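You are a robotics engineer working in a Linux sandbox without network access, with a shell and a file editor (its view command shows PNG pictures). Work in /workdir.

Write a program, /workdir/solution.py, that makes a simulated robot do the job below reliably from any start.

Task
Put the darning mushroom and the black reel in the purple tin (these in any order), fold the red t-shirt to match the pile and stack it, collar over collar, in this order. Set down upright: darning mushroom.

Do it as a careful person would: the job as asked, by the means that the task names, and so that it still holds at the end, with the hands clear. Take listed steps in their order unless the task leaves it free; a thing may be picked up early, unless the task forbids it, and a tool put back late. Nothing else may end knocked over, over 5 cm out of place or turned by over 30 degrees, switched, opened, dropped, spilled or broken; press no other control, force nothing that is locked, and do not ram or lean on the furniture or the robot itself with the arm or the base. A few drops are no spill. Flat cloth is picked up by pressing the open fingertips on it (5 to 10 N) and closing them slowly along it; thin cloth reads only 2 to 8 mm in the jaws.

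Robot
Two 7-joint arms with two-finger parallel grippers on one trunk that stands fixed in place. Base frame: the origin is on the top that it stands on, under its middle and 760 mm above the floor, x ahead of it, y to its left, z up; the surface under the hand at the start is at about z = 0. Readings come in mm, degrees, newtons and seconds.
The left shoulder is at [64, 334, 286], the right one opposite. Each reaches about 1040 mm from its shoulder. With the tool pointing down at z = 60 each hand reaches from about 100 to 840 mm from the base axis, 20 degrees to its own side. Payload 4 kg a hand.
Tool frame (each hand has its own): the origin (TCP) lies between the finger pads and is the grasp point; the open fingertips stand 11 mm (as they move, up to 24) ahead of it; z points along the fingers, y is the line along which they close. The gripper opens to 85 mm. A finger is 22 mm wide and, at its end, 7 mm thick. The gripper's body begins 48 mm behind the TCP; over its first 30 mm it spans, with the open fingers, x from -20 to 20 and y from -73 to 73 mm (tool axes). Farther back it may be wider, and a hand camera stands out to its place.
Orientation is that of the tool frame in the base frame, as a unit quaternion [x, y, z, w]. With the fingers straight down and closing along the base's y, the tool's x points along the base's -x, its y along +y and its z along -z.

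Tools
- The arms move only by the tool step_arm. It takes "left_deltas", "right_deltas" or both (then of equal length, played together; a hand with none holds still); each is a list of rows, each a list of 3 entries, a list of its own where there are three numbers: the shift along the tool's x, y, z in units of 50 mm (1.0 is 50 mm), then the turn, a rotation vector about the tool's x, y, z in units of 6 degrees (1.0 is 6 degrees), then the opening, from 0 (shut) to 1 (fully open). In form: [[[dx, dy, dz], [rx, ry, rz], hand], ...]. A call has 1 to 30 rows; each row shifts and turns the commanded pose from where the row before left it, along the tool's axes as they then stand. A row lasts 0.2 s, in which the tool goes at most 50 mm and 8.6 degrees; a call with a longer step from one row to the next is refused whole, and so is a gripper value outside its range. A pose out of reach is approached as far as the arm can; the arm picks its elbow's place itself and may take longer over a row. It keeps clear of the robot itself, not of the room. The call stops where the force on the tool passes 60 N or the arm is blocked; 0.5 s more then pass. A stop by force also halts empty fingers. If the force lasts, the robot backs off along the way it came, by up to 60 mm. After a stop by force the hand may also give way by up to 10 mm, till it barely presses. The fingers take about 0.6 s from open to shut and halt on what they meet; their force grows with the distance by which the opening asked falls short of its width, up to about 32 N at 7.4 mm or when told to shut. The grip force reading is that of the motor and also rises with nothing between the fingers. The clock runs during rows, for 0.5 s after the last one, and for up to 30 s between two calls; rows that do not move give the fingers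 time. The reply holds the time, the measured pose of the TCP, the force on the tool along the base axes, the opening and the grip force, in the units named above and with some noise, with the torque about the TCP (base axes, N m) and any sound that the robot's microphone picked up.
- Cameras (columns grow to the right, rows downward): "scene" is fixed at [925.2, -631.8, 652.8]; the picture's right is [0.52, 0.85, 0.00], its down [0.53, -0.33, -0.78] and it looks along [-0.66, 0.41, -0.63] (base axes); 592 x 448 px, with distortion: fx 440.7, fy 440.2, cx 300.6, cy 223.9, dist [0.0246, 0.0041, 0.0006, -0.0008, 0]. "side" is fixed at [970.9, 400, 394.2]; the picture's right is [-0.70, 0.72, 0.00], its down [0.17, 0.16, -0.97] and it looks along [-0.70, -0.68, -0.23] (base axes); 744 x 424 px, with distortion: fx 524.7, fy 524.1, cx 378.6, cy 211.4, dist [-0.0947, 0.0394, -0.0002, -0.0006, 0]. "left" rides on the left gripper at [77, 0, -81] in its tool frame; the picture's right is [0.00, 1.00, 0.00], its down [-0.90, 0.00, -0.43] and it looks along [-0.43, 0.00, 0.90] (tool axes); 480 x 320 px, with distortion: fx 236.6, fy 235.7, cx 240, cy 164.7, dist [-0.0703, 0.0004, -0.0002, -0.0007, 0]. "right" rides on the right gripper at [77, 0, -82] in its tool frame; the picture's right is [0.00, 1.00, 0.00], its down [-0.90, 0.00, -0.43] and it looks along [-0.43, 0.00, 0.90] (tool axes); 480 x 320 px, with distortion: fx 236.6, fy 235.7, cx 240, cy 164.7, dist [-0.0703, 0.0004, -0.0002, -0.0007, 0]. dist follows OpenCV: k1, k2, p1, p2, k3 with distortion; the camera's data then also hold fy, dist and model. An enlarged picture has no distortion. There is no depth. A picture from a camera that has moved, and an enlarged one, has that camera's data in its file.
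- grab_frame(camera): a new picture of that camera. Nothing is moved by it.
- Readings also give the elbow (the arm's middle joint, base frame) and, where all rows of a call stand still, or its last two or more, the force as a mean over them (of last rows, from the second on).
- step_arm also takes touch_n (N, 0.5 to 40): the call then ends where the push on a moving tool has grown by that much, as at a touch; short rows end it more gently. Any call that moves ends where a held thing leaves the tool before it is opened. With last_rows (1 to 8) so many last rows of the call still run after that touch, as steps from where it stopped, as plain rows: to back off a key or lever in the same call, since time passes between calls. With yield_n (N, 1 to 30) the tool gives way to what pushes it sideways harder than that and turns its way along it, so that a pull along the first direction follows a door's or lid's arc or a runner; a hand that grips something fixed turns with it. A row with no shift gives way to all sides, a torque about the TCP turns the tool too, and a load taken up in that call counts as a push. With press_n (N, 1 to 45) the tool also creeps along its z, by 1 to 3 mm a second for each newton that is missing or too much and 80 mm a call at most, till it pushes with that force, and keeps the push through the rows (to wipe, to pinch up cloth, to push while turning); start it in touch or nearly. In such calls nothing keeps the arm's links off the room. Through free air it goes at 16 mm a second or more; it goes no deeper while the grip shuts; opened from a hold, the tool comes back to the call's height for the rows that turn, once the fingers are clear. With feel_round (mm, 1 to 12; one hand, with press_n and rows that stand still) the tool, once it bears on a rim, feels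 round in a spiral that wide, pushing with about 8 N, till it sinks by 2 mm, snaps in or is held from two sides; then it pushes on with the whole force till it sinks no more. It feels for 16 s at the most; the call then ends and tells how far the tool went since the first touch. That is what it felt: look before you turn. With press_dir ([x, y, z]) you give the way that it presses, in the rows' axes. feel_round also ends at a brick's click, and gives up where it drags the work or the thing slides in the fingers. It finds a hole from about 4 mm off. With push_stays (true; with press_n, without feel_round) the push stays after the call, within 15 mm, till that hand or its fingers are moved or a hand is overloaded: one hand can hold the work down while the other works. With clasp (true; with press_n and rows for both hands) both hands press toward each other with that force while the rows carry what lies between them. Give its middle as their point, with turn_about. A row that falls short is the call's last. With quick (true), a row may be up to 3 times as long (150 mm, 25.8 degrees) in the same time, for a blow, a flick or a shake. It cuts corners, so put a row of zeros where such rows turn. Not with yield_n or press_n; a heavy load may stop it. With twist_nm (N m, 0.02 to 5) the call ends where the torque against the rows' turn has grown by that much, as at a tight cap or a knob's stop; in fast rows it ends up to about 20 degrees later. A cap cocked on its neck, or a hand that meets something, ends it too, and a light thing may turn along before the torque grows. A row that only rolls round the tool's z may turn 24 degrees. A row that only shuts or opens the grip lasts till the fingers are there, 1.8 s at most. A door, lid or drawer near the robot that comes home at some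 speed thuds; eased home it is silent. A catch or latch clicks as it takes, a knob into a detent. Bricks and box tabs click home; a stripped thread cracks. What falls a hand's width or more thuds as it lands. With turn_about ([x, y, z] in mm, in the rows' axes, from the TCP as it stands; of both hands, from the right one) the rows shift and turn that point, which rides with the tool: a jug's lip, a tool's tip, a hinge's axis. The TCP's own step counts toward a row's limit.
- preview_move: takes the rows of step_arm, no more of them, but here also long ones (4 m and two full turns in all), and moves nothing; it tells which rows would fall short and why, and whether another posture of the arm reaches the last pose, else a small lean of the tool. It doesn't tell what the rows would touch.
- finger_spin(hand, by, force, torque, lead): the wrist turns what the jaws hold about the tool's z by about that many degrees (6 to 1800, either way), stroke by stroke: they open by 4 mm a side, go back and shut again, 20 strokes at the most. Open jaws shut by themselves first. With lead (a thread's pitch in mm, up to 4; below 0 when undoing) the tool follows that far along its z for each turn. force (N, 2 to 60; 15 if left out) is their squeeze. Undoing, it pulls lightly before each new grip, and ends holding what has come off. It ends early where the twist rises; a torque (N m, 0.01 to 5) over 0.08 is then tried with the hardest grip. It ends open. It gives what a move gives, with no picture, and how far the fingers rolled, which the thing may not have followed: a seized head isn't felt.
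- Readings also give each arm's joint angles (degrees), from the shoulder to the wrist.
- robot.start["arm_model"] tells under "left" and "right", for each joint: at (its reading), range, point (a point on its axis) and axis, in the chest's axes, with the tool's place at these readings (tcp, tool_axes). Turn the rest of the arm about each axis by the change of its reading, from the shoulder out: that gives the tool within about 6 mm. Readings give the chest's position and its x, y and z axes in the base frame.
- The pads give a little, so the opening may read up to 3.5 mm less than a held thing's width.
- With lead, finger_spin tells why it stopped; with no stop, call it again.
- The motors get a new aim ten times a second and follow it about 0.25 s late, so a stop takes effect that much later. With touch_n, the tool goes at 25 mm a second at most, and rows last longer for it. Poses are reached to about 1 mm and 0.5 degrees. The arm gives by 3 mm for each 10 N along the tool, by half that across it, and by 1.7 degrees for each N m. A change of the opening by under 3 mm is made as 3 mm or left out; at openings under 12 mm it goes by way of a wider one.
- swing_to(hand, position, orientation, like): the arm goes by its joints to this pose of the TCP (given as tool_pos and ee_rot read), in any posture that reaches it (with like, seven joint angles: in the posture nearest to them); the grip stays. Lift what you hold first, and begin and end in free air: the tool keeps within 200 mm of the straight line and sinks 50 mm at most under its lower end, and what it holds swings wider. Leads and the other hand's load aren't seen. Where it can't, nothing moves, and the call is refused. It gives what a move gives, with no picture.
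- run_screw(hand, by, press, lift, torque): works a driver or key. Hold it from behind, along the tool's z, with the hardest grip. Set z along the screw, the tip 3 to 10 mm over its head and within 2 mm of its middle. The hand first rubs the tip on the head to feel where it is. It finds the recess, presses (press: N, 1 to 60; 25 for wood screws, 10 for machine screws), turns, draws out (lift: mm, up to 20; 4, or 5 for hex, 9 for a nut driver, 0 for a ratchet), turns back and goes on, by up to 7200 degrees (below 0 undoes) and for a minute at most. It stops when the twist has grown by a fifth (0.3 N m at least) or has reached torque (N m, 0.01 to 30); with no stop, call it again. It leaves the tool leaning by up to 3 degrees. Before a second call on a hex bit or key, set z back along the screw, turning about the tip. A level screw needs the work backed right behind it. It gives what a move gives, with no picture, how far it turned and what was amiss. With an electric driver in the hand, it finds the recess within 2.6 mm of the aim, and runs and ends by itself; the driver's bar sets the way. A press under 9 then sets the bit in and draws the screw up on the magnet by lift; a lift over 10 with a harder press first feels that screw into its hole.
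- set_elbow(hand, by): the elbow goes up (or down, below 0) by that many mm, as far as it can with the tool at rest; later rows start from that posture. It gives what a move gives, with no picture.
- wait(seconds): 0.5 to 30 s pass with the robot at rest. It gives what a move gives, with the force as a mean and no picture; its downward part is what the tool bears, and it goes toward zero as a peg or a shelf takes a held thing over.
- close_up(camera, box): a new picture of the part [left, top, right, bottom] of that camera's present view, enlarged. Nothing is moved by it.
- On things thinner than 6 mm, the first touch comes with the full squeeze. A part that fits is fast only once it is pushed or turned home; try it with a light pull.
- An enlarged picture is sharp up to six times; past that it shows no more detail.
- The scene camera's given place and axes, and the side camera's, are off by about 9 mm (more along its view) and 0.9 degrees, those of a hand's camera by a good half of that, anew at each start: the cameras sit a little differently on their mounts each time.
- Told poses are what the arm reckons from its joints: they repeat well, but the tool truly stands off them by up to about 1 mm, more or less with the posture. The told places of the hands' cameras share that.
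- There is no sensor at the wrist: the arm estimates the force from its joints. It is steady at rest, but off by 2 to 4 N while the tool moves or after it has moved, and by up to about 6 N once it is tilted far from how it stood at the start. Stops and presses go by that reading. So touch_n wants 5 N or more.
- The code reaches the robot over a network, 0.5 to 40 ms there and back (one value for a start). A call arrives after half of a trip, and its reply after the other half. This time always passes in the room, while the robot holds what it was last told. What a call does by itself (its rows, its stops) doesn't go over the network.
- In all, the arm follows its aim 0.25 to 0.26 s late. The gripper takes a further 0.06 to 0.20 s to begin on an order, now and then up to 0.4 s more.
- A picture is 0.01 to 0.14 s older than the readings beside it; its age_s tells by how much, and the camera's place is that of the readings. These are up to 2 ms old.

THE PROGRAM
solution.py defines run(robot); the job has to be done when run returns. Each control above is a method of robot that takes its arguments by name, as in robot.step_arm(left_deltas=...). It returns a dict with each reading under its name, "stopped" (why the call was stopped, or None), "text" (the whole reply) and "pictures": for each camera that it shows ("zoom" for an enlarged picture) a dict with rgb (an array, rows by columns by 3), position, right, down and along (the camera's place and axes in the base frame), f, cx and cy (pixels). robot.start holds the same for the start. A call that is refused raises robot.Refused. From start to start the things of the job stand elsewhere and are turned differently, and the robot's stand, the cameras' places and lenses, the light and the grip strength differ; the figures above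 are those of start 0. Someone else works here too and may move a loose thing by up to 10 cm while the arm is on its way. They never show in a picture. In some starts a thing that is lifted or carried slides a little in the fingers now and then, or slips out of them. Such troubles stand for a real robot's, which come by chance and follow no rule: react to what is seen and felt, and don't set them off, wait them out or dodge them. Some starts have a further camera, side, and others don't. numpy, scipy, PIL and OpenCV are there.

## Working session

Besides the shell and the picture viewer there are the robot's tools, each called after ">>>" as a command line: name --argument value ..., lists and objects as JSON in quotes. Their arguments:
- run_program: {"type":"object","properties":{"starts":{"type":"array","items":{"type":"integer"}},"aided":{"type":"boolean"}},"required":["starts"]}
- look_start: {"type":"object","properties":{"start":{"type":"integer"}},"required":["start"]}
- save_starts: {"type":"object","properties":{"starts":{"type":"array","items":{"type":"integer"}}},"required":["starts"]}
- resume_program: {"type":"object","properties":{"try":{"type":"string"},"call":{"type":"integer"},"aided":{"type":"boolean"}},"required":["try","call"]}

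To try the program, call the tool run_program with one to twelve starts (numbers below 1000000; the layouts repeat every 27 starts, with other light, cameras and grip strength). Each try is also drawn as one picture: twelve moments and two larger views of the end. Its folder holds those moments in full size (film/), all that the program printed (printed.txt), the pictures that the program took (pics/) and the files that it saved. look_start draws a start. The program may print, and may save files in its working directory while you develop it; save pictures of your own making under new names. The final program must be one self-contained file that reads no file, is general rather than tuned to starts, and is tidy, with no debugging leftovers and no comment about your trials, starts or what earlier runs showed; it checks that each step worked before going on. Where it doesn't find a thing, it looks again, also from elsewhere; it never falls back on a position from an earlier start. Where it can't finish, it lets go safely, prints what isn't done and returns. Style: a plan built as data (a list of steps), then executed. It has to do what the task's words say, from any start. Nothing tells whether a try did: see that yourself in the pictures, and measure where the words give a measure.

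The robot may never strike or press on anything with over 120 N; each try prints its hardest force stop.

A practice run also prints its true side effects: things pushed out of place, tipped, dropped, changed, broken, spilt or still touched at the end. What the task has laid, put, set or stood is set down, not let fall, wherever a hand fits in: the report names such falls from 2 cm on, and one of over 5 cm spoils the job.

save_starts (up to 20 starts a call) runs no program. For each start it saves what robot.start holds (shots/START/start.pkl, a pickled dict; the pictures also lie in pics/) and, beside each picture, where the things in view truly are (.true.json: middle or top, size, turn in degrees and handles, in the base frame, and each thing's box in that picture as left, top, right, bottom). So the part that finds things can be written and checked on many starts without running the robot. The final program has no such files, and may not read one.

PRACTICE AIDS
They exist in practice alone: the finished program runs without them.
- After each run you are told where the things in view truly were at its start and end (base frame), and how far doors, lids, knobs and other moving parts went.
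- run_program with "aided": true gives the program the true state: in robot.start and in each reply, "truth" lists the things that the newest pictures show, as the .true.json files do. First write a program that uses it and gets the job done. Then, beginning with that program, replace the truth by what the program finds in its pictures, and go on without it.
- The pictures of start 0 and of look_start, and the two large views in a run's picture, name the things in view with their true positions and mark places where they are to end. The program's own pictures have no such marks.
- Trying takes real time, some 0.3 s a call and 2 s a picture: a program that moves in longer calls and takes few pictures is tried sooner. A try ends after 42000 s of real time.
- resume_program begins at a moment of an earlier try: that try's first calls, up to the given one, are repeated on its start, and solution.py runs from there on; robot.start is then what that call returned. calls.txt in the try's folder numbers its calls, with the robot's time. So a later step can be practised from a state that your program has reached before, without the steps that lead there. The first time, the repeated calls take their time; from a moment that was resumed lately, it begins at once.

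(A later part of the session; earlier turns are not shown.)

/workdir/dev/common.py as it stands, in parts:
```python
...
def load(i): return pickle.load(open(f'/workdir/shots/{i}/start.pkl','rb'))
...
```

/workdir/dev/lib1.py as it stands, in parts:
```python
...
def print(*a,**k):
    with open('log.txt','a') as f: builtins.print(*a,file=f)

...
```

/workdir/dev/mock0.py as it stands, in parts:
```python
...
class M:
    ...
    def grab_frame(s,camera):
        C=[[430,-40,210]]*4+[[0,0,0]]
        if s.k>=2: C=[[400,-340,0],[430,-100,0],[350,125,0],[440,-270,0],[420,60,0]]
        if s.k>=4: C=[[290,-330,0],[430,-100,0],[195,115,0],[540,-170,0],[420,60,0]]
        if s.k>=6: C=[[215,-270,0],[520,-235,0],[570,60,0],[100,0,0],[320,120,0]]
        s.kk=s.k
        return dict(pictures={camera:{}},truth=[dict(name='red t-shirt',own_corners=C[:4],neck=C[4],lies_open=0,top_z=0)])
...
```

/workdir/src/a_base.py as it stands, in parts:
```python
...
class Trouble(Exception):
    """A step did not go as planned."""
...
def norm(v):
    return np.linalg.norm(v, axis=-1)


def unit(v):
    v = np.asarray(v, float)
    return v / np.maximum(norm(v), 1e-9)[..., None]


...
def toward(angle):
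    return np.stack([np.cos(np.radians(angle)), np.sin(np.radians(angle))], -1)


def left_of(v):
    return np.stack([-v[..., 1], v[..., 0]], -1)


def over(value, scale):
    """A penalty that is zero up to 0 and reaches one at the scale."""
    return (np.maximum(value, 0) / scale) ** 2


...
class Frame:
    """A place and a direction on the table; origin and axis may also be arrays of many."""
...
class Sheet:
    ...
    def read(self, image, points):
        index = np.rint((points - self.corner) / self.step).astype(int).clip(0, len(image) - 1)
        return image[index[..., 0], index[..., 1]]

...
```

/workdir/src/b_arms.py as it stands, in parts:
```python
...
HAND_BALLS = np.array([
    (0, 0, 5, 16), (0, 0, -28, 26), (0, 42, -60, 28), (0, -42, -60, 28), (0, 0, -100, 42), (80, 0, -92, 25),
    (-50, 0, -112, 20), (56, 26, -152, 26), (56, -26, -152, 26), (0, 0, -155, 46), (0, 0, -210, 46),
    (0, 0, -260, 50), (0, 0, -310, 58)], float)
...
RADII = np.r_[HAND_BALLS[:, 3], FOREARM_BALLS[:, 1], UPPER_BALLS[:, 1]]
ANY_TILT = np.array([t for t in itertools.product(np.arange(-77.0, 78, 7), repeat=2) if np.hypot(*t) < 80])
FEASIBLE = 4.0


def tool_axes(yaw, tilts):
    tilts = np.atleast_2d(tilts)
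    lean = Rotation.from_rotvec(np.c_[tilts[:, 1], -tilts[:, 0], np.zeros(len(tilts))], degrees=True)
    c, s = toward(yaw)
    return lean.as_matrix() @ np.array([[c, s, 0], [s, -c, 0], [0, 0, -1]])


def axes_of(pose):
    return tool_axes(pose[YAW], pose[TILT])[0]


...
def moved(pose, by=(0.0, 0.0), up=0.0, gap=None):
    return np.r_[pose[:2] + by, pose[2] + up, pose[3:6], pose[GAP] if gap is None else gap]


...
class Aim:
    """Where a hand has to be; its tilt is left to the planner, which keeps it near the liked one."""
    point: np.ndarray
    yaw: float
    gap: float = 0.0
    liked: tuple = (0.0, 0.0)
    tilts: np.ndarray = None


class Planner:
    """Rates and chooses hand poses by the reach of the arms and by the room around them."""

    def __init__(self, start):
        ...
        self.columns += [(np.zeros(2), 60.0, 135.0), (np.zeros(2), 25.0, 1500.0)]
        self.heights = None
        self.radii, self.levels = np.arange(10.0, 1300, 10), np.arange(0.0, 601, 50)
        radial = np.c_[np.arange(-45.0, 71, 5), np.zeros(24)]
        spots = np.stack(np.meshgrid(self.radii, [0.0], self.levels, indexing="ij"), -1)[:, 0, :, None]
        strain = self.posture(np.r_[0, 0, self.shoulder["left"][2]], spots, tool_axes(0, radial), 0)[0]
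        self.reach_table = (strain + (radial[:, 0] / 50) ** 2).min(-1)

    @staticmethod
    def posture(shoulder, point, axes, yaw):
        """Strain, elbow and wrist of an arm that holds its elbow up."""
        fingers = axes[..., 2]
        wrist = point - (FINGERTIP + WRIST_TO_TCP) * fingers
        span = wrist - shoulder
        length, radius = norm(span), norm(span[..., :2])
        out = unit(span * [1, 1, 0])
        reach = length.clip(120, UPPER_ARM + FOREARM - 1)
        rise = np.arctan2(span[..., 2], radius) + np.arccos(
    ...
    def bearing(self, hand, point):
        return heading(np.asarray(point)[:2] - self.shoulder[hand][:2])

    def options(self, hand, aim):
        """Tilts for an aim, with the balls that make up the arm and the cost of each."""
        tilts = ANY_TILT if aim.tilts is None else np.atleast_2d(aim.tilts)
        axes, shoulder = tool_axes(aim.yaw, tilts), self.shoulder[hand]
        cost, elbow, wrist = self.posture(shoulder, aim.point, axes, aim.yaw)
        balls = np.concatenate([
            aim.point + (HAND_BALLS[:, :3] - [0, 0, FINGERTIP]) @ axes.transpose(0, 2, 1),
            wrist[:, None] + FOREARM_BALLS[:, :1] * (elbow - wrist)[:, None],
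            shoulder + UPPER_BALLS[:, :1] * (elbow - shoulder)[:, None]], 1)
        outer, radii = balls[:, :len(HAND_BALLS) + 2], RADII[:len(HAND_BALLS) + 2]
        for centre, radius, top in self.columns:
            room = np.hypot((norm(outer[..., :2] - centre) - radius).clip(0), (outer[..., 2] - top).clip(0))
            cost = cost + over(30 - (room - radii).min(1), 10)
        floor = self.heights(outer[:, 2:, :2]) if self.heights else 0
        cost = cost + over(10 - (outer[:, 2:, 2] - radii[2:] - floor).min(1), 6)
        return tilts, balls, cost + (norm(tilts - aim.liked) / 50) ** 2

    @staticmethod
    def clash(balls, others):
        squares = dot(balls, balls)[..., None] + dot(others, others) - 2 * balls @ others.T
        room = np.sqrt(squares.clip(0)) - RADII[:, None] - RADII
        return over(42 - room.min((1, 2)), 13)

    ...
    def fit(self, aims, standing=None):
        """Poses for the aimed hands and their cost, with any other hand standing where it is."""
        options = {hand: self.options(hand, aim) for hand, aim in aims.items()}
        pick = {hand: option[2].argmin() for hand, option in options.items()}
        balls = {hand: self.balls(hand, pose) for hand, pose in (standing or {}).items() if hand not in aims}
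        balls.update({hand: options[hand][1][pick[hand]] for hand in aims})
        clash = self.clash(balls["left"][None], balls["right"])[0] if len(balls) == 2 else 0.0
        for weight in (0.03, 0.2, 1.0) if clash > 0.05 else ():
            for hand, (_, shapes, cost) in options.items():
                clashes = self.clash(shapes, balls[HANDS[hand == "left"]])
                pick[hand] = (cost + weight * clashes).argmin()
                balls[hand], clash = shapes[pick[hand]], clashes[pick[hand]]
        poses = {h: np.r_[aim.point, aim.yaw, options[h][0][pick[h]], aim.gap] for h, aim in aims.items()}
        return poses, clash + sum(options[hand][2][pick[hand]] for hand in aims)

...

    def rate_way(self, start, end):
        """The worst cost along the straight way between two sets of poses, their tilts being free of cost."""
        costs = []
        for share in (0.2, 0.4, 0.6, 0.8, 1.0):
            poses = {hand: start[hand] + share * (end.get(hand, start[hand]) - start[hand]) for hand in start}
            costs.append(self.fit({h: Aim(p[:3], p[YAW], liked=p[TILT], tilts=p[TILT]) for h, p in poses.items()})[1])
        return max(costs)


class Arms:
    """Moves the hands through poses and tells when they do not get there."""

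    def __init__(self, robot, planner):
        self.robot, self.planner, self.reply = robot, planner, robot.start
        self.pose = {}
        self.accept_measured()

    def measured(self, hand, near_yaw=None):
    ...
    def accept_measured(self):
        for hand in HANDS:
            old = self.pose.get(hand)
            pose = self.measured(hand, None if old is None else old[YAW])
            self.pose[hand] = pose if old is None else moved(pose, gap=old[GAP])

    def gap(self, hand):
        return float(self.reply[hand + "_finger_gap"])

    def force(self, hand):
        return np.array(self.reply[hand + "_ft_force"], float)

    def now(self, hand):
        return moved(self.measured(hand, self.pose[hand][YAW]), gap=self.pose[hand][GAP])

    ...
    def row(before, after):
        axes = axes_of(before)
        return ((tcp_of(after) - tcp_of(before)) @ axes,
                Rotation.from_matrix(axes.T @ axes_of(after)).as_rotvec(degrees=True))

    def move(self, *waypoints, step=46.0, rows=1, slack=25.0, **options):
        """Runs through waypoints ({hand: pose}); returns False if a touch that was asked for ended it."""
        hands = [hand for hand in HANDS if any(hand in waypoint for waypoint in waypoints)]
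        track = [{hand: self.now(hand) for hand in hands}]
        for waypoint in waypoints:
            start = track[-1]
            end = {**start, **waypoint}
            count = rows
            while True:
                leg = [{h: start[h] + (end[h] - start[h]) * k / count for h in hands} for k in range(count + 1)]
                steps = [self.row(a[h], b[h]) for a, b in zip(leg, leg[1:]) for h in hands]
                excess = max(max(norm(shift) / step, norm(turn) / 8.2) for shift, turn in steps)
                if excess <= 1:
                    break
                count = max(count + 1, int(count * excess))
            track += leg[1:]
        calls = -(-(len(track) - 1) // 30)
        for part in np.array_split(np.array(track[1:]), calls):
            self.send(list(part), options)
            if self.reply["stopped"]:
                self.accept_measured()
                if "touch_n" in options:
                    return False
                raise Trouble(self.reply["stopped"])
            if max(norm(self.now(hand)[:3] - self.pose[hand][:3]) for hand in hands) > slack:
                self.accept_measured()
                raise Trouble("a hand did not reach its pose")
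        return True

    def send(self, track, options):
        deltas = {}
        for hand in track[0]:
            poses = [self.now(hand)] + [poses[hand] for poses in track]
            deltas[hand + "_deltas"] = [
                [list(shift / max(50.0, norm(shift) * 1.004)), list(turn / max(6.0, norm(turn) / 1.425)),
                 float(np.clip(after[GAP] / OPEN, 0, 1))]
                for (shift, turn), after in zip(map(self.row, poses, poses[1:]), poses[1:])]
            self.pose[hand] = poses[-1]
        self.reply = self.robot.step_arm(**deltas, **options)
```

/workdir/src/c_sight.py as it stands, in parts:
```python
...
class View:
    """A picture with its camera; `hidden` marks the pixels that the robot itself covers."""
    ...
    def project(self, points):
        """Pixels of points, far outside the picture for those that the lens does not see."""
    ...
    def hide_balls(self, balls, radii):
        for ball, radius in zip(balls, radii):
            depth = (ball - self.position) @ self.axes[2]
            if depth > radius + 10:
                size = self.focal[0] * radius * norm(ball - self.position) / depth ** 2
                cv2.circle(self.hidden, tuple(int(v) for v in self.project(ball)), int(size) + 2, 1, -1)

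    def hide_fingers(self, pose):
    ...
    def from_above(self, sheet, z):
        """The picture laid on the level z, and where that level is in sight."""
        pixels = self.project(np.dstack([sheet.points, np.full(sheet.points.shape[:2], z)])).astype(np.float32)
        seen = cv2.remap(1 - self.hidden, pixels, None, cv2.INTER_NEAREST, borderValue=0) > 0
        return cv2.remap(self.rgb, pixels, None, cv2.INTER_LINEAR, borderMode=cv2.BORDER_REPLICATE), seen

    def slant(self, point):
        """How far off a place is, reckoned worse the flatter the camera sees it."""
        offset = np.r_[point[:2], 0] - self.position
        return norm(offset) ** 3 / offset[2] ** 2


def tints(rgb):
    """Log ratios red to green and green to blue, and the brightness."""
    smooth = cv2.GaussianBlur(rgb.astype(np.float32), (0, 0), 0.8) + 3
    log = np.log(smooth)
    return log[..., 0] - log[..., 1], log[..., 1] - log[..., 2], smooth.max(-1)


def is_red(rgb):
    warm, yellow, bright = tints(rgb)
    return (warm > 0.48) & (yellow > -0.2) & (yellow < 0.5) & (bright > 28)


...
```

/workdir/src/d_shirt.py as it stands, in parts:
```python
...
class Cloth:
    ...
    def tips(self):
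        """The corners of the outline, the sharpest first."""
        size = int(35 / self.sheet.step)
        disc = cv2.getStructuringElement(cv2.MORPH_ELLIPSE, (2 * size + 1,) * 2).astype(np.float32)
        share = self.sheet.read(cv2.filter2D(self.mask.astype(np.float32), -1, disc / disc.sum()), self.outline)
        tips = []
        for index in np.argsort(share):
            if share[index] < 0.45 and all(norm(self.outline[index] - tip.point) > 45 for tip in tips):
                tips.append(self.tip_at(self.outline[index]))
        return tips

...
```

```bash
cd /workdir; cat > dev/t_col.py <<'E'
import sys,pickle,glob,json
src=''.join(open(f'/workdir/src/{n}.py').read() for n in('a_base','b_arms','c_sight')); exec(src)
np.set_printoptions(precision=2,suppress=True,linewidth=200)
rows={}
def add(v,T):
    T={t['name']:t for t in T if 'centre' in t}
    w,y,b=tints(v.rgb)
    def at(name,p):
        u=np.rint(v.project(np.array(p,float))).astype(int)
        if 2<u[0]<w.shape[1]-2 and 2<u[1]<w.shape[0]-2: rows.setdefault(name,[]).append([w[u[1],u[0]],y[u[1],u[0]],b[u[1],u[0]],b[u[1],u[0]]/np.median(b)])
    g=lambda n:np.array(T[n]['centre'],float)
    def blob(name,n,f):
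        if n not in T or 'box' not in T[n]: return
        l,t,r,bt=T[n]['box']; s=np.s_[max(t,0):bt,max(l,0):r]; W,Y,B=w[s].ravel(),y[s].ravel(),b[s].ravel()
        if len(W)<30: return
        k=f(W,Y,B); rows.setdefault(name,[]).append([np.median(W[k]),np.median(Y[k]),np.median(B[k]),np.median(B[k])/np.median(b)])
    blob('mush','darning mushroom',lambda W,Y,B:(B*np.exp(W)>np.percentile(B*np.exp(W),70)))
    blob('reel','black reel',lambda W,Y,B:(B<np.percentile(B,30)))
    blob('board','black reel',lambda W,Y,B:(B>np.percentile(B,50))&(B<np.percentile(B,85)))
    blob('green','green reel',lambda W,Y,B:(W<np.percentile(W,25)))
    if 'purple tin' in T: at('tin',g('purple tin'))
    if 'folded yellow t-shirt' in T:
        c=g('folded yellow t-shirt'); at('pile',c+[0,0,11])
        if 'red t-shirt' in T:
            r=g('red t-shirt'); m=(c+r)/2; m[2]=0; at('plain',m); e=unit((c-r)[:2]); at('wood',m+np.r_[left_of(e)*190,0])
for i in range(27):
    s=pickle.load(open(f'/workdir/shots/{i}/start.pkl','rb'))
    for cam in ('scene','left','right'):
        add(View(s['pictures'][cam]),json.load(open(f'/workdir/shots/{i}/pics/000_{cam}.true.json'))['things'])
for f in glob.glob('/workdir/runs/007_*/*_line_left.pkl'):
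    p=pickle.load(open(f,'rb')); add(View(p),p['truth'])
for k,r in rows.items():
    r=np.array(r); print(k,len(r),*[np.percentile(r[:,j],[3,15,50,85,97]) for j in range(4)])
E
python3 dev/t_col.py; python3 - <<'E'
import json,glob
names=set()
for f in glob.glob('/workdir/shots/*/pics/*.true.json'):
    for t in json.load(open(f))['things']: names.add(t['name'])
print(names)
E
```

```text
mush 32 [0.16 0.2  0.23 0.26 0.28] [0.2  0.3  0.35 0.37 0.4 ] [ 79.4   95.7  105.74 128.92 147.48] [1.14 1.26 1.36 1.74 1.91]
reel 36 [-0.08 -0.01  0.02  0.07  0.12] [-0.17 -0.08 -0.03  0.02  0.09] [18.02 19.51 29.28 42.64 55.25] [0.23 0.27 0.37 0.5  0.6 ]
board 36 [-0.06 -0.02  0.02  0.06  0.12] [-0.04 -0.01  0.02  0.07  0.13] [52.79 59.36 67.53 89.11 95.36] [0.74 0.78 0.91 1.06 1.12]
tin 50 [0.39 0.52 0.61 0.73 0.78] [-1.2  -1.14 -1.04 -0.92 -0.78] [ 49.91  56.4   71.07  89.7  118.01] [0.71 0.78 0.91 1.18 1.33]
pile 73 [0.07 0.12 0.15 0.19 0.2 ] [0.75 0.79 0.86 0.91 0.94] [113.05 124.49 140.63 168.63 179.97] [1.4  1.56 1.77 2.08 2.3 ]
plain 85 [-0.04 -0.    0.04  0.08  0.73] [0.   0.04 0.09 0.13 0.15] [ 67.23  77.41  96.35 131.65 149.78] [0.85 0.98 1.16 1.75 2.03]
wood 69 [0.3  0.37 0.44 0.5  0.59] [-0.8   0.61  1.39  1.63  1.74] [42.82 54.73 70.19 83.64 97.52] [0.57 0.71 0.87 1.09 1.23]
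{'bead loop', 'folded teal t-shirt', 'small work board', 'blue door tag', 'red t-shirt', 'wrist strap', 'black reel', 'crumpled tissue', 'white pile board', 'sewing thread', 'butterfly ornament', 'cellar key', 'tub lid', 'darning mushroom', 'aerial cable end', 'charging cable plug', 'power bank', 'plastic tub', 'bunch of keys', 'purple tin', 'folded yellow t-shirt', 'tissue pack', 'bottle cap', 'water bottle', 'door key'}
```

```bash
cd /workdir; python3 - <<'E'
import re
p='src/b_arms.py'; s=open(p).read()
s=s.replace('''ANY_TILT = np.array([t for t in itertools.product(np.arange(-77.0, 78, 7), repeat=2) if np.hypot(*t) < 80])
FEASIBLE = 4.0
''','''TILT_CHANGES = np.array([t for t in itertools.product(np.arange(-77.0, 78, 7), repeat=2) if np.hypot(*t) < 80])
FEASIBLE, TRANSIT_HEIGHT = 6.0, 150.0
''')
s=s.replace('''    """Where a hand has to be; its tilt is left to the planner, which keeps it near the liked one."""
    point: np.ndarray
''','''    """Where a hand has to be; the planner picks a tilt near the liked one, out of `tilts` if these are given."""
    point: np.ndarray
''')
s=s.replace('''        tilts = ANY_TILT if aim.tilts is None else np.atleast_2d(aim.tilts)
        axes, shoulder = tool_axes(aim.yaw, tilts), self.shoulder[hand]
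        cost, elbow, wrist = self.posture(shoulder, aim.point, axes, aim.yaw)
        balls = np.concatenate([
            aim.point + (HAND_BALLS''','''        tilts = aim.liked + TILT_CHANGES if aim.tilts is None else np.atleast_2d(aim.tilts)
        axes, shoulder = tool_axes(aim.yaw, tilts), self.shoulder[hand]
        cost, elbow, wrist = self.posture(shoulder, aim.point, axes, aim.yaw)
        balls = np.concatenate([
            aim.point[..., None, :] + (HAND_BALLS''')
s=s.replace('''        return tilts, balls, cost + (norm(tilts - aim.liked) / 50) ** 2
''','''        return tilts, balls, cost + (norm(tilts - aim.liked) / 50) ** 2 + over(norm(tilts) - 78, 3)
''')
s=s.replace('''        poses = {h: np.r_[aim.point, aim.yaw, options[h][0][pick[h]], aim.gap] for h, aim in aims.items()}
''','''        poses = {hand: aim.pose(options[hand][0], pick[hand]) for hand, aim in aims.items()}
''')
s=s.replace('''    tilts: np.ndarray = None

''','''    tilts: np.ndarray = None

    def pose(self, tilts, index):
        return np.r_[self.point if self.point.ndim == 1 else self.point[index], self.yaw, tilts[index], self.gap]

''')
a=s.index('    def rate_way'); b=s.index('class Arms')
s=s[:a]+'''    def ease(self, start, waypoints):
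        """The way with poses put in whose tilts keep the arms in reach and apart, and its worst cost."""
        way, worst = [], 0.0
        for end in waypoints:
            change = {hand: pose - start[hand] for hand, pose in end.items()}
            count = 2 + int(max(max(norm(d[:3]) / 110, abs(d[YAW]) / 45) for d in change.values()))
            for share in np.arange(1, count) / count:
                between = {hand: start[hand] + share * d for hand, d in change.items()}
                poses, cost = self.fit({h: Aim(p[:3], p[YAW], p[GAP], p[TILT]) for h, p in between.items()}, start)
                way.append(poses)
                worst = max(worst, cost)
            way.append(end)
            start = {**start, **end}
        return way, worst

    def rests(self, hand, gap):
        """Raised poses ahead of a hand's own shoulder."""
        return [self.fit({hand: Aim(np.r_[self.shoulder[hand][:2] + radius * toward(angle), 420], angle, gap)})[0][hand]
                for angle in np.arange(-45.0, 46, 15) for radius in (380, 500)]

    def aside(self, hand, pose, others, sight=None):
        """The nearest pose that keeps a hand from the other arm's poses and from a camera's lines of sight."""
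        poses = [moved(pose, up=max(0, TRANSIT_HEIGHT - pose[2]))] + self.rests(hand, pose[GAP])
        balls = np.array([self.balls(hand, rest) for rest in poses])
        cost = norm(np.array(poses)[:, :3] - pose[:3]) / 500
        cost += 4 * np.max([self.clash(balls, self.balls(other_hand(hand), other), 80) for other in others], 0)
        if sight is not None:
            room = norm(balls[:, :, None] - sight) - RADII[:, None]
            cost += over(35 - room.min((1, 2)), 20)
        return poses[cost.argmin()]

    def route(self, start, goal):
        """The best way through free air to the goal poses."""
        def lifted(poses):
            return {hand: moved(pose, up=TRANSIT_HEIGHT - pose[2]) for hand, pose in poses.items()
                    if pose[2] < TRANSIT_HEIGHT - 1}

        def detour(hand, rise):
            ends = np.array([begin[hand], end[hand]])
            offsets = ends[:, :2] - self.shoulder[hand][:2]
            middle = ends.mean(0)
            point = self.shoulder[hand][:2] + unit(unit(offsets).sum(0)) * norm(offsets).mean().clip(330, 520)
            return self.fit({hand: Aim(np.r_[point, middle[2] + rise], middle[YAW], middle[GAP])})[0]

        begin, end = {**start, **lifted({h: start[h] for h in goal})}, {**goal, **lifted(goal)}
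        orders = [[[hand] for hand in order] for order in itertools.permutations(goal)]
        best = None
        for rise, order in itertools.product((None, 0, 170), [[list(goal)]] * (len(goal) - 1) + orders):
            waypoints = []
            for hands in order:
                if rise is not None:
                    waypoints.append({hand: detour(hand, rise)[hand] for hand in hands})
                waypoints.append({hand: end[hand] for hand in hands})
            way = self.ease(begin, waypoints)
            best = way if best is None or way[1] < best[1] - 0.3 else best
            if best[1] < 1.5:
                break
        if best[1] > 5 * FEASIBLE:
            raise Trouble("no free way for the arms")
        return [poses for poses in [lifted({h: start[h] for h in goal})] + best[0] + [goal] if poses]


'''+s[b:]
s=s.replace('''    def clash(balls, others):''','''    def clash(balls, others, margin=42):''').replace('over(42 - room.min((1, 2)), 13)','over(margin - room.min((1, 2)), margin / 3.2)')
s=s.replace('balls[HANDS[hand == "left"]]','balls[other_hand(hand)]')
s=s.replace('''def tool_axes(''','''def other_hand(hand):
    return HANDS[hand == "left"]


def tool_axes(''',1)
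a=s.index('    def move(self')
s=s[:a]+'''    def travel(self, goal, later=(), sight=None):
        """Goes through free air; a hand with no goal makes room for this and the later poses of the other."""
        if len(goal) == 1:
            (hand, pose), = goal.items()
            idle = other_hand(hand)
            rest = self.planner.aside(idle, self.pose[idle], [pose] + [poses[hand] for poses in later], sight)
            goal = goal if np.allclose(rest, self.pose[idle]) else {**goal, idle: rest}
        self.move(*self.planner.route(self.pose, goal))

    def carry(self, waypoints, step=40.0):
        self.move(*self.planner.ease(self.pose, waypoints)[0], step=step)

    def shift(self, hands, by=(0.0, 0.0), up=0.0, gap=None, **options):
        return self.move({hand: moved(self.pose[hand], by, up, gap) for hand in hands}, **options)

    def rows(self, start, end, step, least):
        """Poses from start to end, so close together that each is one row."""
        count = least
        while True:
            leg = [{h: start[h] + (end[h] - start[h]) * k / count for h in start} for k in range(count + 1)]
            steps = [self.row(a[h], b[h]) for a, b in zip(leg, leg[1:]) for h in start]
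            excess = max(max(norm(shift) / step, norm(turn) / 8.2) for shift, turn in steps)
            if excess <= 1:
                return leg[1:]
            count = max(count + 1, int(count * excess))

    def move(self, *waypoints, step=46.0, rows=1, **options):
        """Runs through waypoints ({hand: pose}); returns False if a touch that was asked for ended it."""
        hands = [hand for hand in HANDS if any(hand in waypoint for waypoint in waypoints)]
        track = [{hand: self.pose[hand] for hand in hands}]
        for waypoint in waypoints:
            track += self.rows(track[-1], {**track[-1], **waypoint}, step, rows)
        for part in np.array_split(np.array(track[1:]), -(-(len(track) - 1) // 30)):
            self.send(list(part), options)
            if self.reply["stopped"]:
                self.accept_measured()
                if "touch_n" in options:
                    return False
                raise Trouble(self.reply["stopped"])
            if max(norm(self.now(hand)[:3] - self.pose[hand][:3]) for hand in hands) > 25:
                self.accept_measured()
                raise Trouble("a hand did not reach its pose")
        return True

'''+s[s.index('    def send'):]
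open(p,'w').write(s)
E
grep -n "def send" -A14 src/b_arms.py; grep -E "^(fold|ends) (over|shut)|^up|^stretch" runs/007_start23/log.txt | sed -E 's/ j\[[^]]*\]//g' | cut -c1-150 | head -8; grep -rh "stopped" runs/007_start*/log.txt | sed -E 's/\|.*//; s/^[a-z ]+ \[[0-9]+s\] t=[0-9.]+ //' | sort | uniq -c
```

```text
293:    def send(self, track, options):
294-        deltas = {}
295-        for hand in track[0]:
296-            poses = [self.now(hand)] + [poses[hand] for poses in track]
297-            deltas[hand + "_deltas"] = [
298-                [list(shift / max(50.0, norm(shift) * 1.004)), list(turn / max(6.0, norm(turn) / 1.425)),
299-                 float(np.clip(after[GAP] / OPEN, 0, 1))]
300-                for (shift, turn), after in zip(map(self.row, poses, poses[1:]), poses[1:])]
301-            self.pose[hand] = poses[-1]
302-        self.reply = self.robot.step_arm(**deltas, **options)
303-
304-
ends over [23s] t=31.9  | l [328 107 26] e2 F[-2 1 8] g40.7/1 | r [ 417 -327 25] e3 F[-1 0 7] g40.7/1
ends shut [106s] t=34.0  | l [332 91 28] e3 F[-1 3 12] g3.6/42 | r [ 416 -313 27] e2 F[ 1 -3 11] g2.9/42
up [53s] t=35.2  | l [331 88 141] e5 F[-2 0 -1] g3.6/42 | r [ 415 -311 141] e4 F[1 0 0] g2.9/42
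stretch [45s] t=36.4  | l [330 98 145] e0 F[-2 0 0] g3.6/42 | r [ 416 -320 146] e1 F[1 1 0] g2.9/42
stretch [42s] t=37.5  | l [328 105 145] e0 F[-2 -1 -1] g3.6/41 | r [ 418 -327 144] e1 F[0 2 0] g2.9/42
stretch [41s] t=38.7  | l [327 113 146] e1 F[ 0 0 -1] g3.6/42 | r [ 419 -336 145] e1 F[ 0 1 -1] g2.9/42
stretch [77s] t=40.6  | l [325 121 146] e1 F[-2 0 0] g3.6/42 | r [ 422 -344 145] e0 F[1 1 0] g2.9/41
fold over [62s] t=77.1  | l [146 5 26] e3 F[0 1 7] g40.0/1 | r [ 241 -252 27] e3 F[ 2 -1 10] g40.3/2
      1    ! stopped in row 1 (left hand): the arm was blocked (arm near the other arm); the commanded pose is now the measured one
      4    ! stopped in row 1 (left hand): the arm was blocked (hand on the other arm); the commanded pose is now the measured one
      1    ! stopped in row 1 (right hand): the arm was blocked; the commanded pose is now the measured one
      1    ! stopped in row 11 (left hand): the arm was blocked (hand on the other arm); the commanded pose is now the measured one
      1    ! stopped in row 13 (left hand): the arm was blocked (hand on the other arm); the commanded pose is now the measured one
      1    ! stopped in row 14 (left hand): the force on the tool passed its limit at 70 N (the readings are from after the stop) (hand on the other arm); the commanded pose is now the measured one
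      2    ! stopped in row 2 (left hand): the arm was blocked (arm near the other arm); the commanded pose is now the measured one
      1    ! stopped in row 2 (left hand): the arm was blocked (hand on the other arm); the commanded pose is now the measured one
      1    ! stopped in row 2 (left hand): the force on the tool passed its limit at 67 N (the readings are from after the stop); the commanded pose is now the measured one
      1    ! stopped in row 2 (right hand): the arm was blocked (hand on the other arm); the commanded pose is now the measured one
      1    ! stopped in row 2 (right hand): the force on the tool passed its limit at 62 N (the readings are from after the stop) (hand on the other arm); the commanded pose is now the measured one
      1    ! stopped in row 2 (right hand): the force on the tool passed its limit at 87 N (the readings are from after the stop); the commanded pose is now the measured one
      1    ! stopped in row 2 (right hand): the held thing left the tool; the commanded pose is now the measured one
      1    ! stopped in row 3 (left hand): the force on the tool passed its limit at 90 N (the readings are from after the stop); the commanded pose is now the measured one
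      1    ! stopped in row 3 (left hand): the force on the tool passed its limit at 92 N (the readings are from after the stop) (hand on the other arm); the commanded pose is now the measured one
      1    ! stopped in row 3 (right hand): the arm was blocked; the commanded pose is now the measured one
      1    ! stopped in row 3 (right hand): the force on the tool passed its limit at 69 N (the readings are from after the stop) (hand on the other arm); the commanded pose is now the measured one
      1    ! stopped in row 3 (right hand): the force on the tool passed its limit at 69 N (the readings are from after the stop); the commanded pose is now the measured one
      1    ! stopped in row 4 (left hand): the arm was blocked (hand on the other arm); the commanded pose is now the measured one
      1    ! stopped in row 4 (left hand): the force on the tool passed its limit at 76 N (the readings are from after the stop) (hand on the other arm); the commanded pose is now the measured one
      1    ! stopped in row 4 (right hand): the force on the tool passed its limit at 66 N (the readings are from after the stop) (hand on the other arm); the commanded pose is now the measured one
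      1    ! stopped in row 5 (left hand): the arm was blocked (hand on the other arm); the commanded pose is now the measured one
      1    ! stopped in row 5 (left hand): the force on the tool passed its limit at 73 N (the readings are from after the stop) (hand on the other arm); the commanded pose is now the measured one
      1    ! stopped in row 5 (right hand): the force on the tool passed its limit at 79 N (the readings are from after the stop) (hand on the other arm); the commanded pose is now the measured one
      1    ! stopped in row 6 (left hand): the arm was blocked (hand on the other arm); the commanded pose is now the measured one
      1    ! stopped in row 8 (left hand): the arm was blocked (arm near the other arm); the commanded pose is now the measured one
      1 stopped in row 1 (left hand): the arm was blocked (arm near the other arm); the commanded pose is now the measured one 
      4 stopped in row 1 (left hand): the arm was blocked (hand on the other arm); the commanded pose is now the measured one 
      1 stopped in row 1 (right hand): the arm was blocked; the commanded pose is now the measured one 
      1 stopped in row 11 (left hand): the arm was blocked (hand on the other arm); the commanded pose is now the measured one 
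      1 stopped in row 13 (left hand): the arm was blocked (hand on the other arm); the commanded pose is now the measured one 
      1 stopped in row 14 (left hand): the force on the tool passed its limit at 70 N (the readings are from after the stop) (hand on the other arm); the commanded pose is now the measured one 
      2 stopped in row 2 (left hand): the arm was blocked (arm near the other arm); the commanded pose is now the measured one 
      1 stopped in row 2 (left hand): the arm was blocked (hand on the other arm); the commanded pose is now the measured one 
      1 stopped in row 2 (left hand): the force on the tool passed its limit at 67 N (the readings are from after the stop); the commanded pose is now the measured one 
      1 stopped in row 2 (right hand): the arm was blocked (hand on the other arm); the commanded pose is now the measured one 
      1 stopped in row 2 (right hand): the force on the tool passed its limit at 62 N (the readings are from after the stop) (hand on the other arm); the commanded pose is now the measured one 
      1 stopped in row 2 (right hand): the force on the tool passed its limit at 87 N (the readings are from after the stop); the commanded pose is now the measured one 
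      1 stopped in row 2 (right hand): the held thing left the tool; the commanded pose is now the measured one 
      1 stopped in row 3 (left hand): the force on the tool passed its limit at 90 N (the readings are from after the stop); the commanded pose is now the measured one 
      1 stopped in row 3 (left hand): the force on the tool passed its limit at 92 N (the readings are from after the stop) (hand on the other arm); the commanded pose is now the measured one 
      1 stopped in row 3 (right hand): the arm was blocked; the commanded pose is now the measured one 
      1 stopped in row 3 (right hand): the force on the tool passed its limit at 69 N (the readings are from after the stop) (hand on the other arm); the commanded pose is now the measured one 
      1 stopped in row 3 (right hand): the force on the tool passed its limit at 69 N (the readings are from after the stop); the commanded pose is now the measured one 
      1 stopped in row 4 (left hand): the arm was blocked (hand on the other arm); the commanded pose is now the measured one 
      1 stopped in row 4 (left hand): the force on the tool passed its limit at 76 N (the readings are from after the stop) (hand on the other arm); the commanded pose is now the measured one 
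      1 stopped in row 4 (right hand): the force on the tool passed its limit at 66 N (the readings are from after the stop) (hand on the other arm); the commanded pose is now the measured one 
      1 stopped in row 5 (left hand): the arm was blocked (hand on the other arm); the commanded pose is now the measured one 
      1 stopped in row 5 (left hand): the force on the tool passed its limit at 73 N (the readings are from after the stop) (hand on the other arm); the commanded pose is now the measured one 
      1 stopped in row 5 (right hand): the force on the tool passed its limit at 79 N (the readings are from after the stop) (hand on the other arm); the commanded pose is now the measured one 
      1 stopped in row 6 (left hand): the arm was blocked (hand on the other arm); the commanded pose is now the measured one 
      1 stopped in row 8 (left hand): the arm was blocked (arm near the other arm); the commanded pose is now the measured one 
```

```bash
cd /workdir; python3 - <<'E'
p='src/b_arms.py'; s=open(p).read()
s=s.replace('''            poses = [self.now(hand)] + [poses[hand] for poses in track]
''','''            poses = [self.commanded(hand)] + [poses[hand] for poses in track]
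''')
s=s.replace('''    @staticmethod
    def row(before, after):''','''    def commanded(self, hand):
        """The pose last sent, or the measured one if the hand is farther off than its load explains."""
        shift, turn = self.row(self.pose[hand], self.now(hand))
        astray = max(norm(shift), 1.5 * norm(turn)) > 2.5 + 0.4 * norm(self.force(hand))
        return self.now(hand) if astray else self.pose[hand]

    @staticmethod
    def row(before, after):''')
open(p,'w').write(s)

p='src/c_sight.py'; s=open(p).read()
a=s.index('def is_red'); 
s=s[:a]+'''def between(value, low, high):
    return (value > low) & (value < high)


def is_red(rgb):
    warm, yellow, bright = tints(rgb)
    return (warm > 0.48) & between(yellow, -0.2, 0.5) & (bright > 28)


def is_purple(rgb):
    warm, yellow, _ = tints(rgb)
    return (warm > 0.15) & (yellow < -0.45)


def is_yellow(rgb):
    warm, yellow, bright = tints(rgb)
    return between(warm, -0.03, 0.27) & between(yellow, 0.52, 1.2) & (bright > 1.05 * np.median(bright))


def is_pale_wood(rgb):
    warm, yellow, bright = tints(rgb)
    return between(warm, 0.12, 0.42) & between(yellow, 0.18, 0.66) & (bright > 0.6 * np.median(bright))


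def is_black(rgb):
    warm, yellow, bright = tints(rgb)
    around = cv2.dilate(cv2.medianBlur(bright.clip(0, 255).astype(np.uint8), 9), np.ones((21, 21), np.uint8))
    return between(warm, -0.2, 0.28) & between(yellow, -0.35, 0.4) * (5 * (0.8 - bright / (around + 1.0))).clip(0, 1) > 0.5


def table_tops(rgb):
    """Masks of the two kinds of table top: brown wood and plain grey."""
    warm, yellow, bright = tints(rgb)
    wood = between(warm, 0.26, 0.8) & (yellow > 0.62)
    return wood, between(warm, -0.12, 0.24) & between(yellow, -0.1, 0.4) & (bright > 0.45 * np.median(bright))


def largest(mask):
    labels, count = ndimage.label(mask)
    return labels == 1 + np.bincount(labels.ravel())[1:].argmax() if count else mask


def disc(radius):
    return cv2.getStructuringElement(cv2.MORPH_ELLIPSE, (2 * int(radius) + 1,) * 2)


def opened(mask, radius):
    return cv2.morphologyEx(mask.astype(np.uint8), cv2.MORPH_OPEN, disc(radius)) > 0


def closed(mask, radius):
    return cv2.morphologyEx(mask.astype(np.uint8), cv2.MORPH_CLOSE, disc(radius)) > 0


def silhouette(views, sheet, z, colour):
    """The largest shape of that colour on the level z; each view fills in what those before it do not see."""
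    mask = np.zeros(sheet.points.shape[:2], bool)
    known = mask.copy()
    for view in views:
        rgb, seen = view.from_above(sheet, z)
        mask |= colour(rgb) & seen & ~known
        known |= seen
    return ndimage.binary_fill_holes(largest(opened(mask, 1))), known


def rectangle(sheet, mask):
    """The frame of the smallest rectangle round a mask, with its axis along the longer side, and its size."""
    centre, size, angle = cv2.minAreaRect(sheet.points[mask].astype(np.float32))
    return Frame(np.array(centre), toward(angle + 90 * (size[1] > size[0]))), np.array([max(size), min(size)])


def corners_of(frame, length, width):
    return np.array([frame.at(u * length / 2, v * width / 2) for u, v in ((1, 1), (-1, 1), (-1, -1), (1, -1))])


class Eyes:
    """Takes pictures, and brings a hand's camera to where it sees well."""

    def __init__(self, robot, arms):
        self.robot, self.arms, self.planner = robot, arms, arms.planner
        self.fixed = [camera for camera in robot.start["pictures"] if camera not in HANDS]
        self.mounts = {}
        for hand in HANDS:
            view, pose = View(robot.start["pictures"][hand]), arms.now(hand)
            self.mounts[hand] = (view.position - pose[:3]) @ axes_of(pose), view.axes @ axes_of(pose)

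    def view(self, camera):
        return self.masked(camera, View(self.robot.grab_frame(camera=camera)["pictures"][camera]))

    def close_up(self, camera, view, points):
        """An enlarged picture of the part of a view that holds these points."""
        pixels, size = view.project(points), np.array(view.rgb.shape[1::-1])
        half = np.clip((np.ptp(pixels, axis=0) / size).max(), 1 / 6, 0.98) * size / 2
        middle = np.clip((pixels.min(0) + pixels.max(0)) / 2, half, size - half)
        box = [int(value) for value in np.r_[middle - half, middle + half]]
        return self.masked(camera, View(self.robot.close_up(camera=camera, box=box)["pictures"]["zoom"]))

    def masked(self, camera, view):
        for hand in HANDS:
            pose, first = self.arms.now(hand), len(HAND_BALLS) * (hand == camera)
            view.hide_balls(self.planner.balls(hand, pose)[first:], RADII[first:])
            if hand == camera:
                view.hide_fingers(moved(pose, gap=self.arms.gap(hand)))
        return view

    def vantages(self, hand, points, heights):
        """For each yaw, the cost and the pose that sees these points best."""
        (mount, lens), centre, now = self.mounts[hand], points.mean(0), self.arms.pose[hand]
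        rays = np.array([np.r_[radius * toward(angle), -height] for height in heights
                         for radius in (0, 60, 130, 210, 300) for angle in np.arange(0, 360, 30 if radius else 360)])
        leans = unit(rays[:, :2]) * np.degrees(np.arctan2(norm(rays[:, :2]), -rays[:, 2]))[:, None]
        for yaw in self.planner.bearing(hand, centre) + np.arange(-105, 106, 15):
            tilts = leans + 13 * toward(yaw)
            axes = tool_axes(yaw, tilts)
            aim = Aim(centre - rays - axes @ mount, yaw, max(now[GAP], 40), tilts, tilts)
            local = (points - centre + rays[:, None]) @ axes @ lens.T
            column, row = local[..., 0] / local[..., 2], local[..., 1] / local[..., 2]
            unseen = (np.abs(column) - 0.9).clip(0) + (-row - 0.62).clip(0) + (row - 0.14).clip(0)
            cost = (self.planner.options(hand, aim)[2] + 80 * unseen.mean(1) + (norm(leans) / 22) ** 2
                    - rays[:, 2] / 150 + norm(aim.point - now[:3]) / 900 + abs(yaw - now[YAW]) / 200)
            yield cost.min(), hand, aim.pose(tilts, cost.argmin())

    def overlook(self, points, heights):
        """Moves the better hand over these points; gives the hand and its view."""
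        _, hand, pose = min((option for hand in HANDS for option in self.vantages(hand, points, heights)),
                            key=lambda option: option[0])
        camera = pose[:3] + axes_of(pose) @ self.mounts[hand][0]
        sight = np.concatenate([points + share * (camera - points) for share in np.arange(0.2, 1, 0.1)])
        self.arms.travel({hand: pose}, sight=sight)
        return hand, self.view(hand)


def at_level(points, z):
    return np.c_[points, np.full(len(points), z)]


def ring(centre, radius, count=10):
    return centre + radius * toward(np.arange(count) * 360 / count)


'''
s=s.replace('''    return between(warm, -0.2, 0.28) & between(yellow, -0.35, 0.4) * (5 * (0.8 - bright / (around + 1.0))).clip(0, 1) > 0.5''','''    return between(warm, -0.2, 0.28) & between(yellow, -0.35, 0.4) & (bright < 0.68 * around)''')
a=s.index('    def slant'); b=s.index('def tints'); s=s[:a].rstrip()+'\n\n\n'+s[b:]
open(p,'w').write(s)
p='src/d_shirt.py'; s=open(p).read()
s=s.replace('''        size = int(35 / self.sheet.step)
        disc = cv2.getStructuringElement(cv2.MORPH_ELLIPSE, (2 * size + 1,) * 2).astype(np.float32)
        share = self.sheet.read(cv2.filter2D(self.mask.astype(np.float32), -1, disc / disc.sum()), self.outline)
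''','''        around = disc(35 / self.sheet.step).astype(np.float32)
        share = self.sheet.read(cv2.filter2D(self.mask.astype(np.float32), -1, around / around.sum()), self.outline)
''')
open(p,'w').write(s)
E
git init -q . 2>/dev/null; ls -a | head; python3 - <<'E'
import pickle,numpy as np,glob,json
# heap / pile / tin in desk frame for all layouts
for i in range(27):
    T={}
    for f in glob.glob(f'/workdir/shots/{i}/pics/*.true.json'):
        for t in json.load(open(f))['things']:
            if 'centre' in t: T[t['name']]=t
    g=lambda n:np.array(T[n]['centre'][:2]) if n in T else np.full(2,np.nan)
    print(i,g('folded yellow t-shirt'),T['folded yellow t-shirt']['yaw'],g('purple tin'),T['purple tin']['yaw'],g('darning mushroom'),g('black reel'),g('red t-shirt'))
E
```

```text
.
..
__pycache__
dev
pics
runs
shots
solution.py
src
start0
0 [441. -11.] 136.0 [ 311. -191.] 135.0 [ 199. -119.] [221. -47.] [ 683. -362.]
1 [404. 280.] 91.0 [185. 245.] 90.0 [157. 375.] [223. 410.] [ 333. -121.]
2 [405. 260.] 91.0 [185. 245.] 90.0 [157. 375.] [223. 410.] [ 327. -139.]
3 [446.  -8.] 135.0 [ 351. -242.] 133.0 [ 242. -165.] [267. -95.] [ 674. -345.]
4 [424.  10.] 138.0 [ 311. -191.] 135.0 [ 199. -119.] [221. -47.] [ 683. -362.]
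5 [404. 280.] 91.0 [185. 245.] 90.0 [157. 375.] [223. 410.] [ 333. -121.]
6 [404. 280.] 91.0 [185. 245.] 90.0 [157. 375.] [223. 410.] [ 330. -143.]
7 [404. 280.] 91.0 [185. 245.] 90.0 [157. 375.] [223. 410.] [ 333. -121.]
8 [443.  -7.] 134.0 [ 311. -191.] 135.0 [ 199. -119.] [221. -47.] [ 688. -363.]
9 [436.   5.] 136.0 [ 311. -191.] 135.0 [ 199. -119.] [221. -47.] [ 688. -363.]
10 [404. 280.] 91.0 [185. 245.] 90.0 [157. 375.] [223. 410.] [ 327. -139.]
11 [410.  73.] 93.0 [177.  45.] 88.0 [153. 176.] [221. 209.] [ 331. -343.]
12 [441. -11.] 136.0 [ 336. -235.] 130.0 [ 231. -154.] [259. -85.] [ 683. -362.]
13 [442.  -2.] 136.0 [ 311. -191.] 135.0 [ 199. -119.] [221. -47.] [ 688. -363.]
14 [441. -11.] 136.0 [ 311. -191.] 135.0 [ 199. -119.] [221. -47.] [ 688. -363.]
15 [411.  23.] 134.0 [ 315. -200.] 136.0 [ 203. -129.] [223. -58.] [ 674. -345.]
16 [404. 280.] 91.0 [185. 245.] 90.0 [157. 375.] [223. 410.] [ 330. -117.]
17 [441. -11.] 136.0 [ 311. -191.] 135.0 [ 199. -119.] [221. -47.] [ 669. -344.]Traceback (most recent call last):
  File "<stdin>", line 9, in <module>
KeyError: 'purple tin'
```

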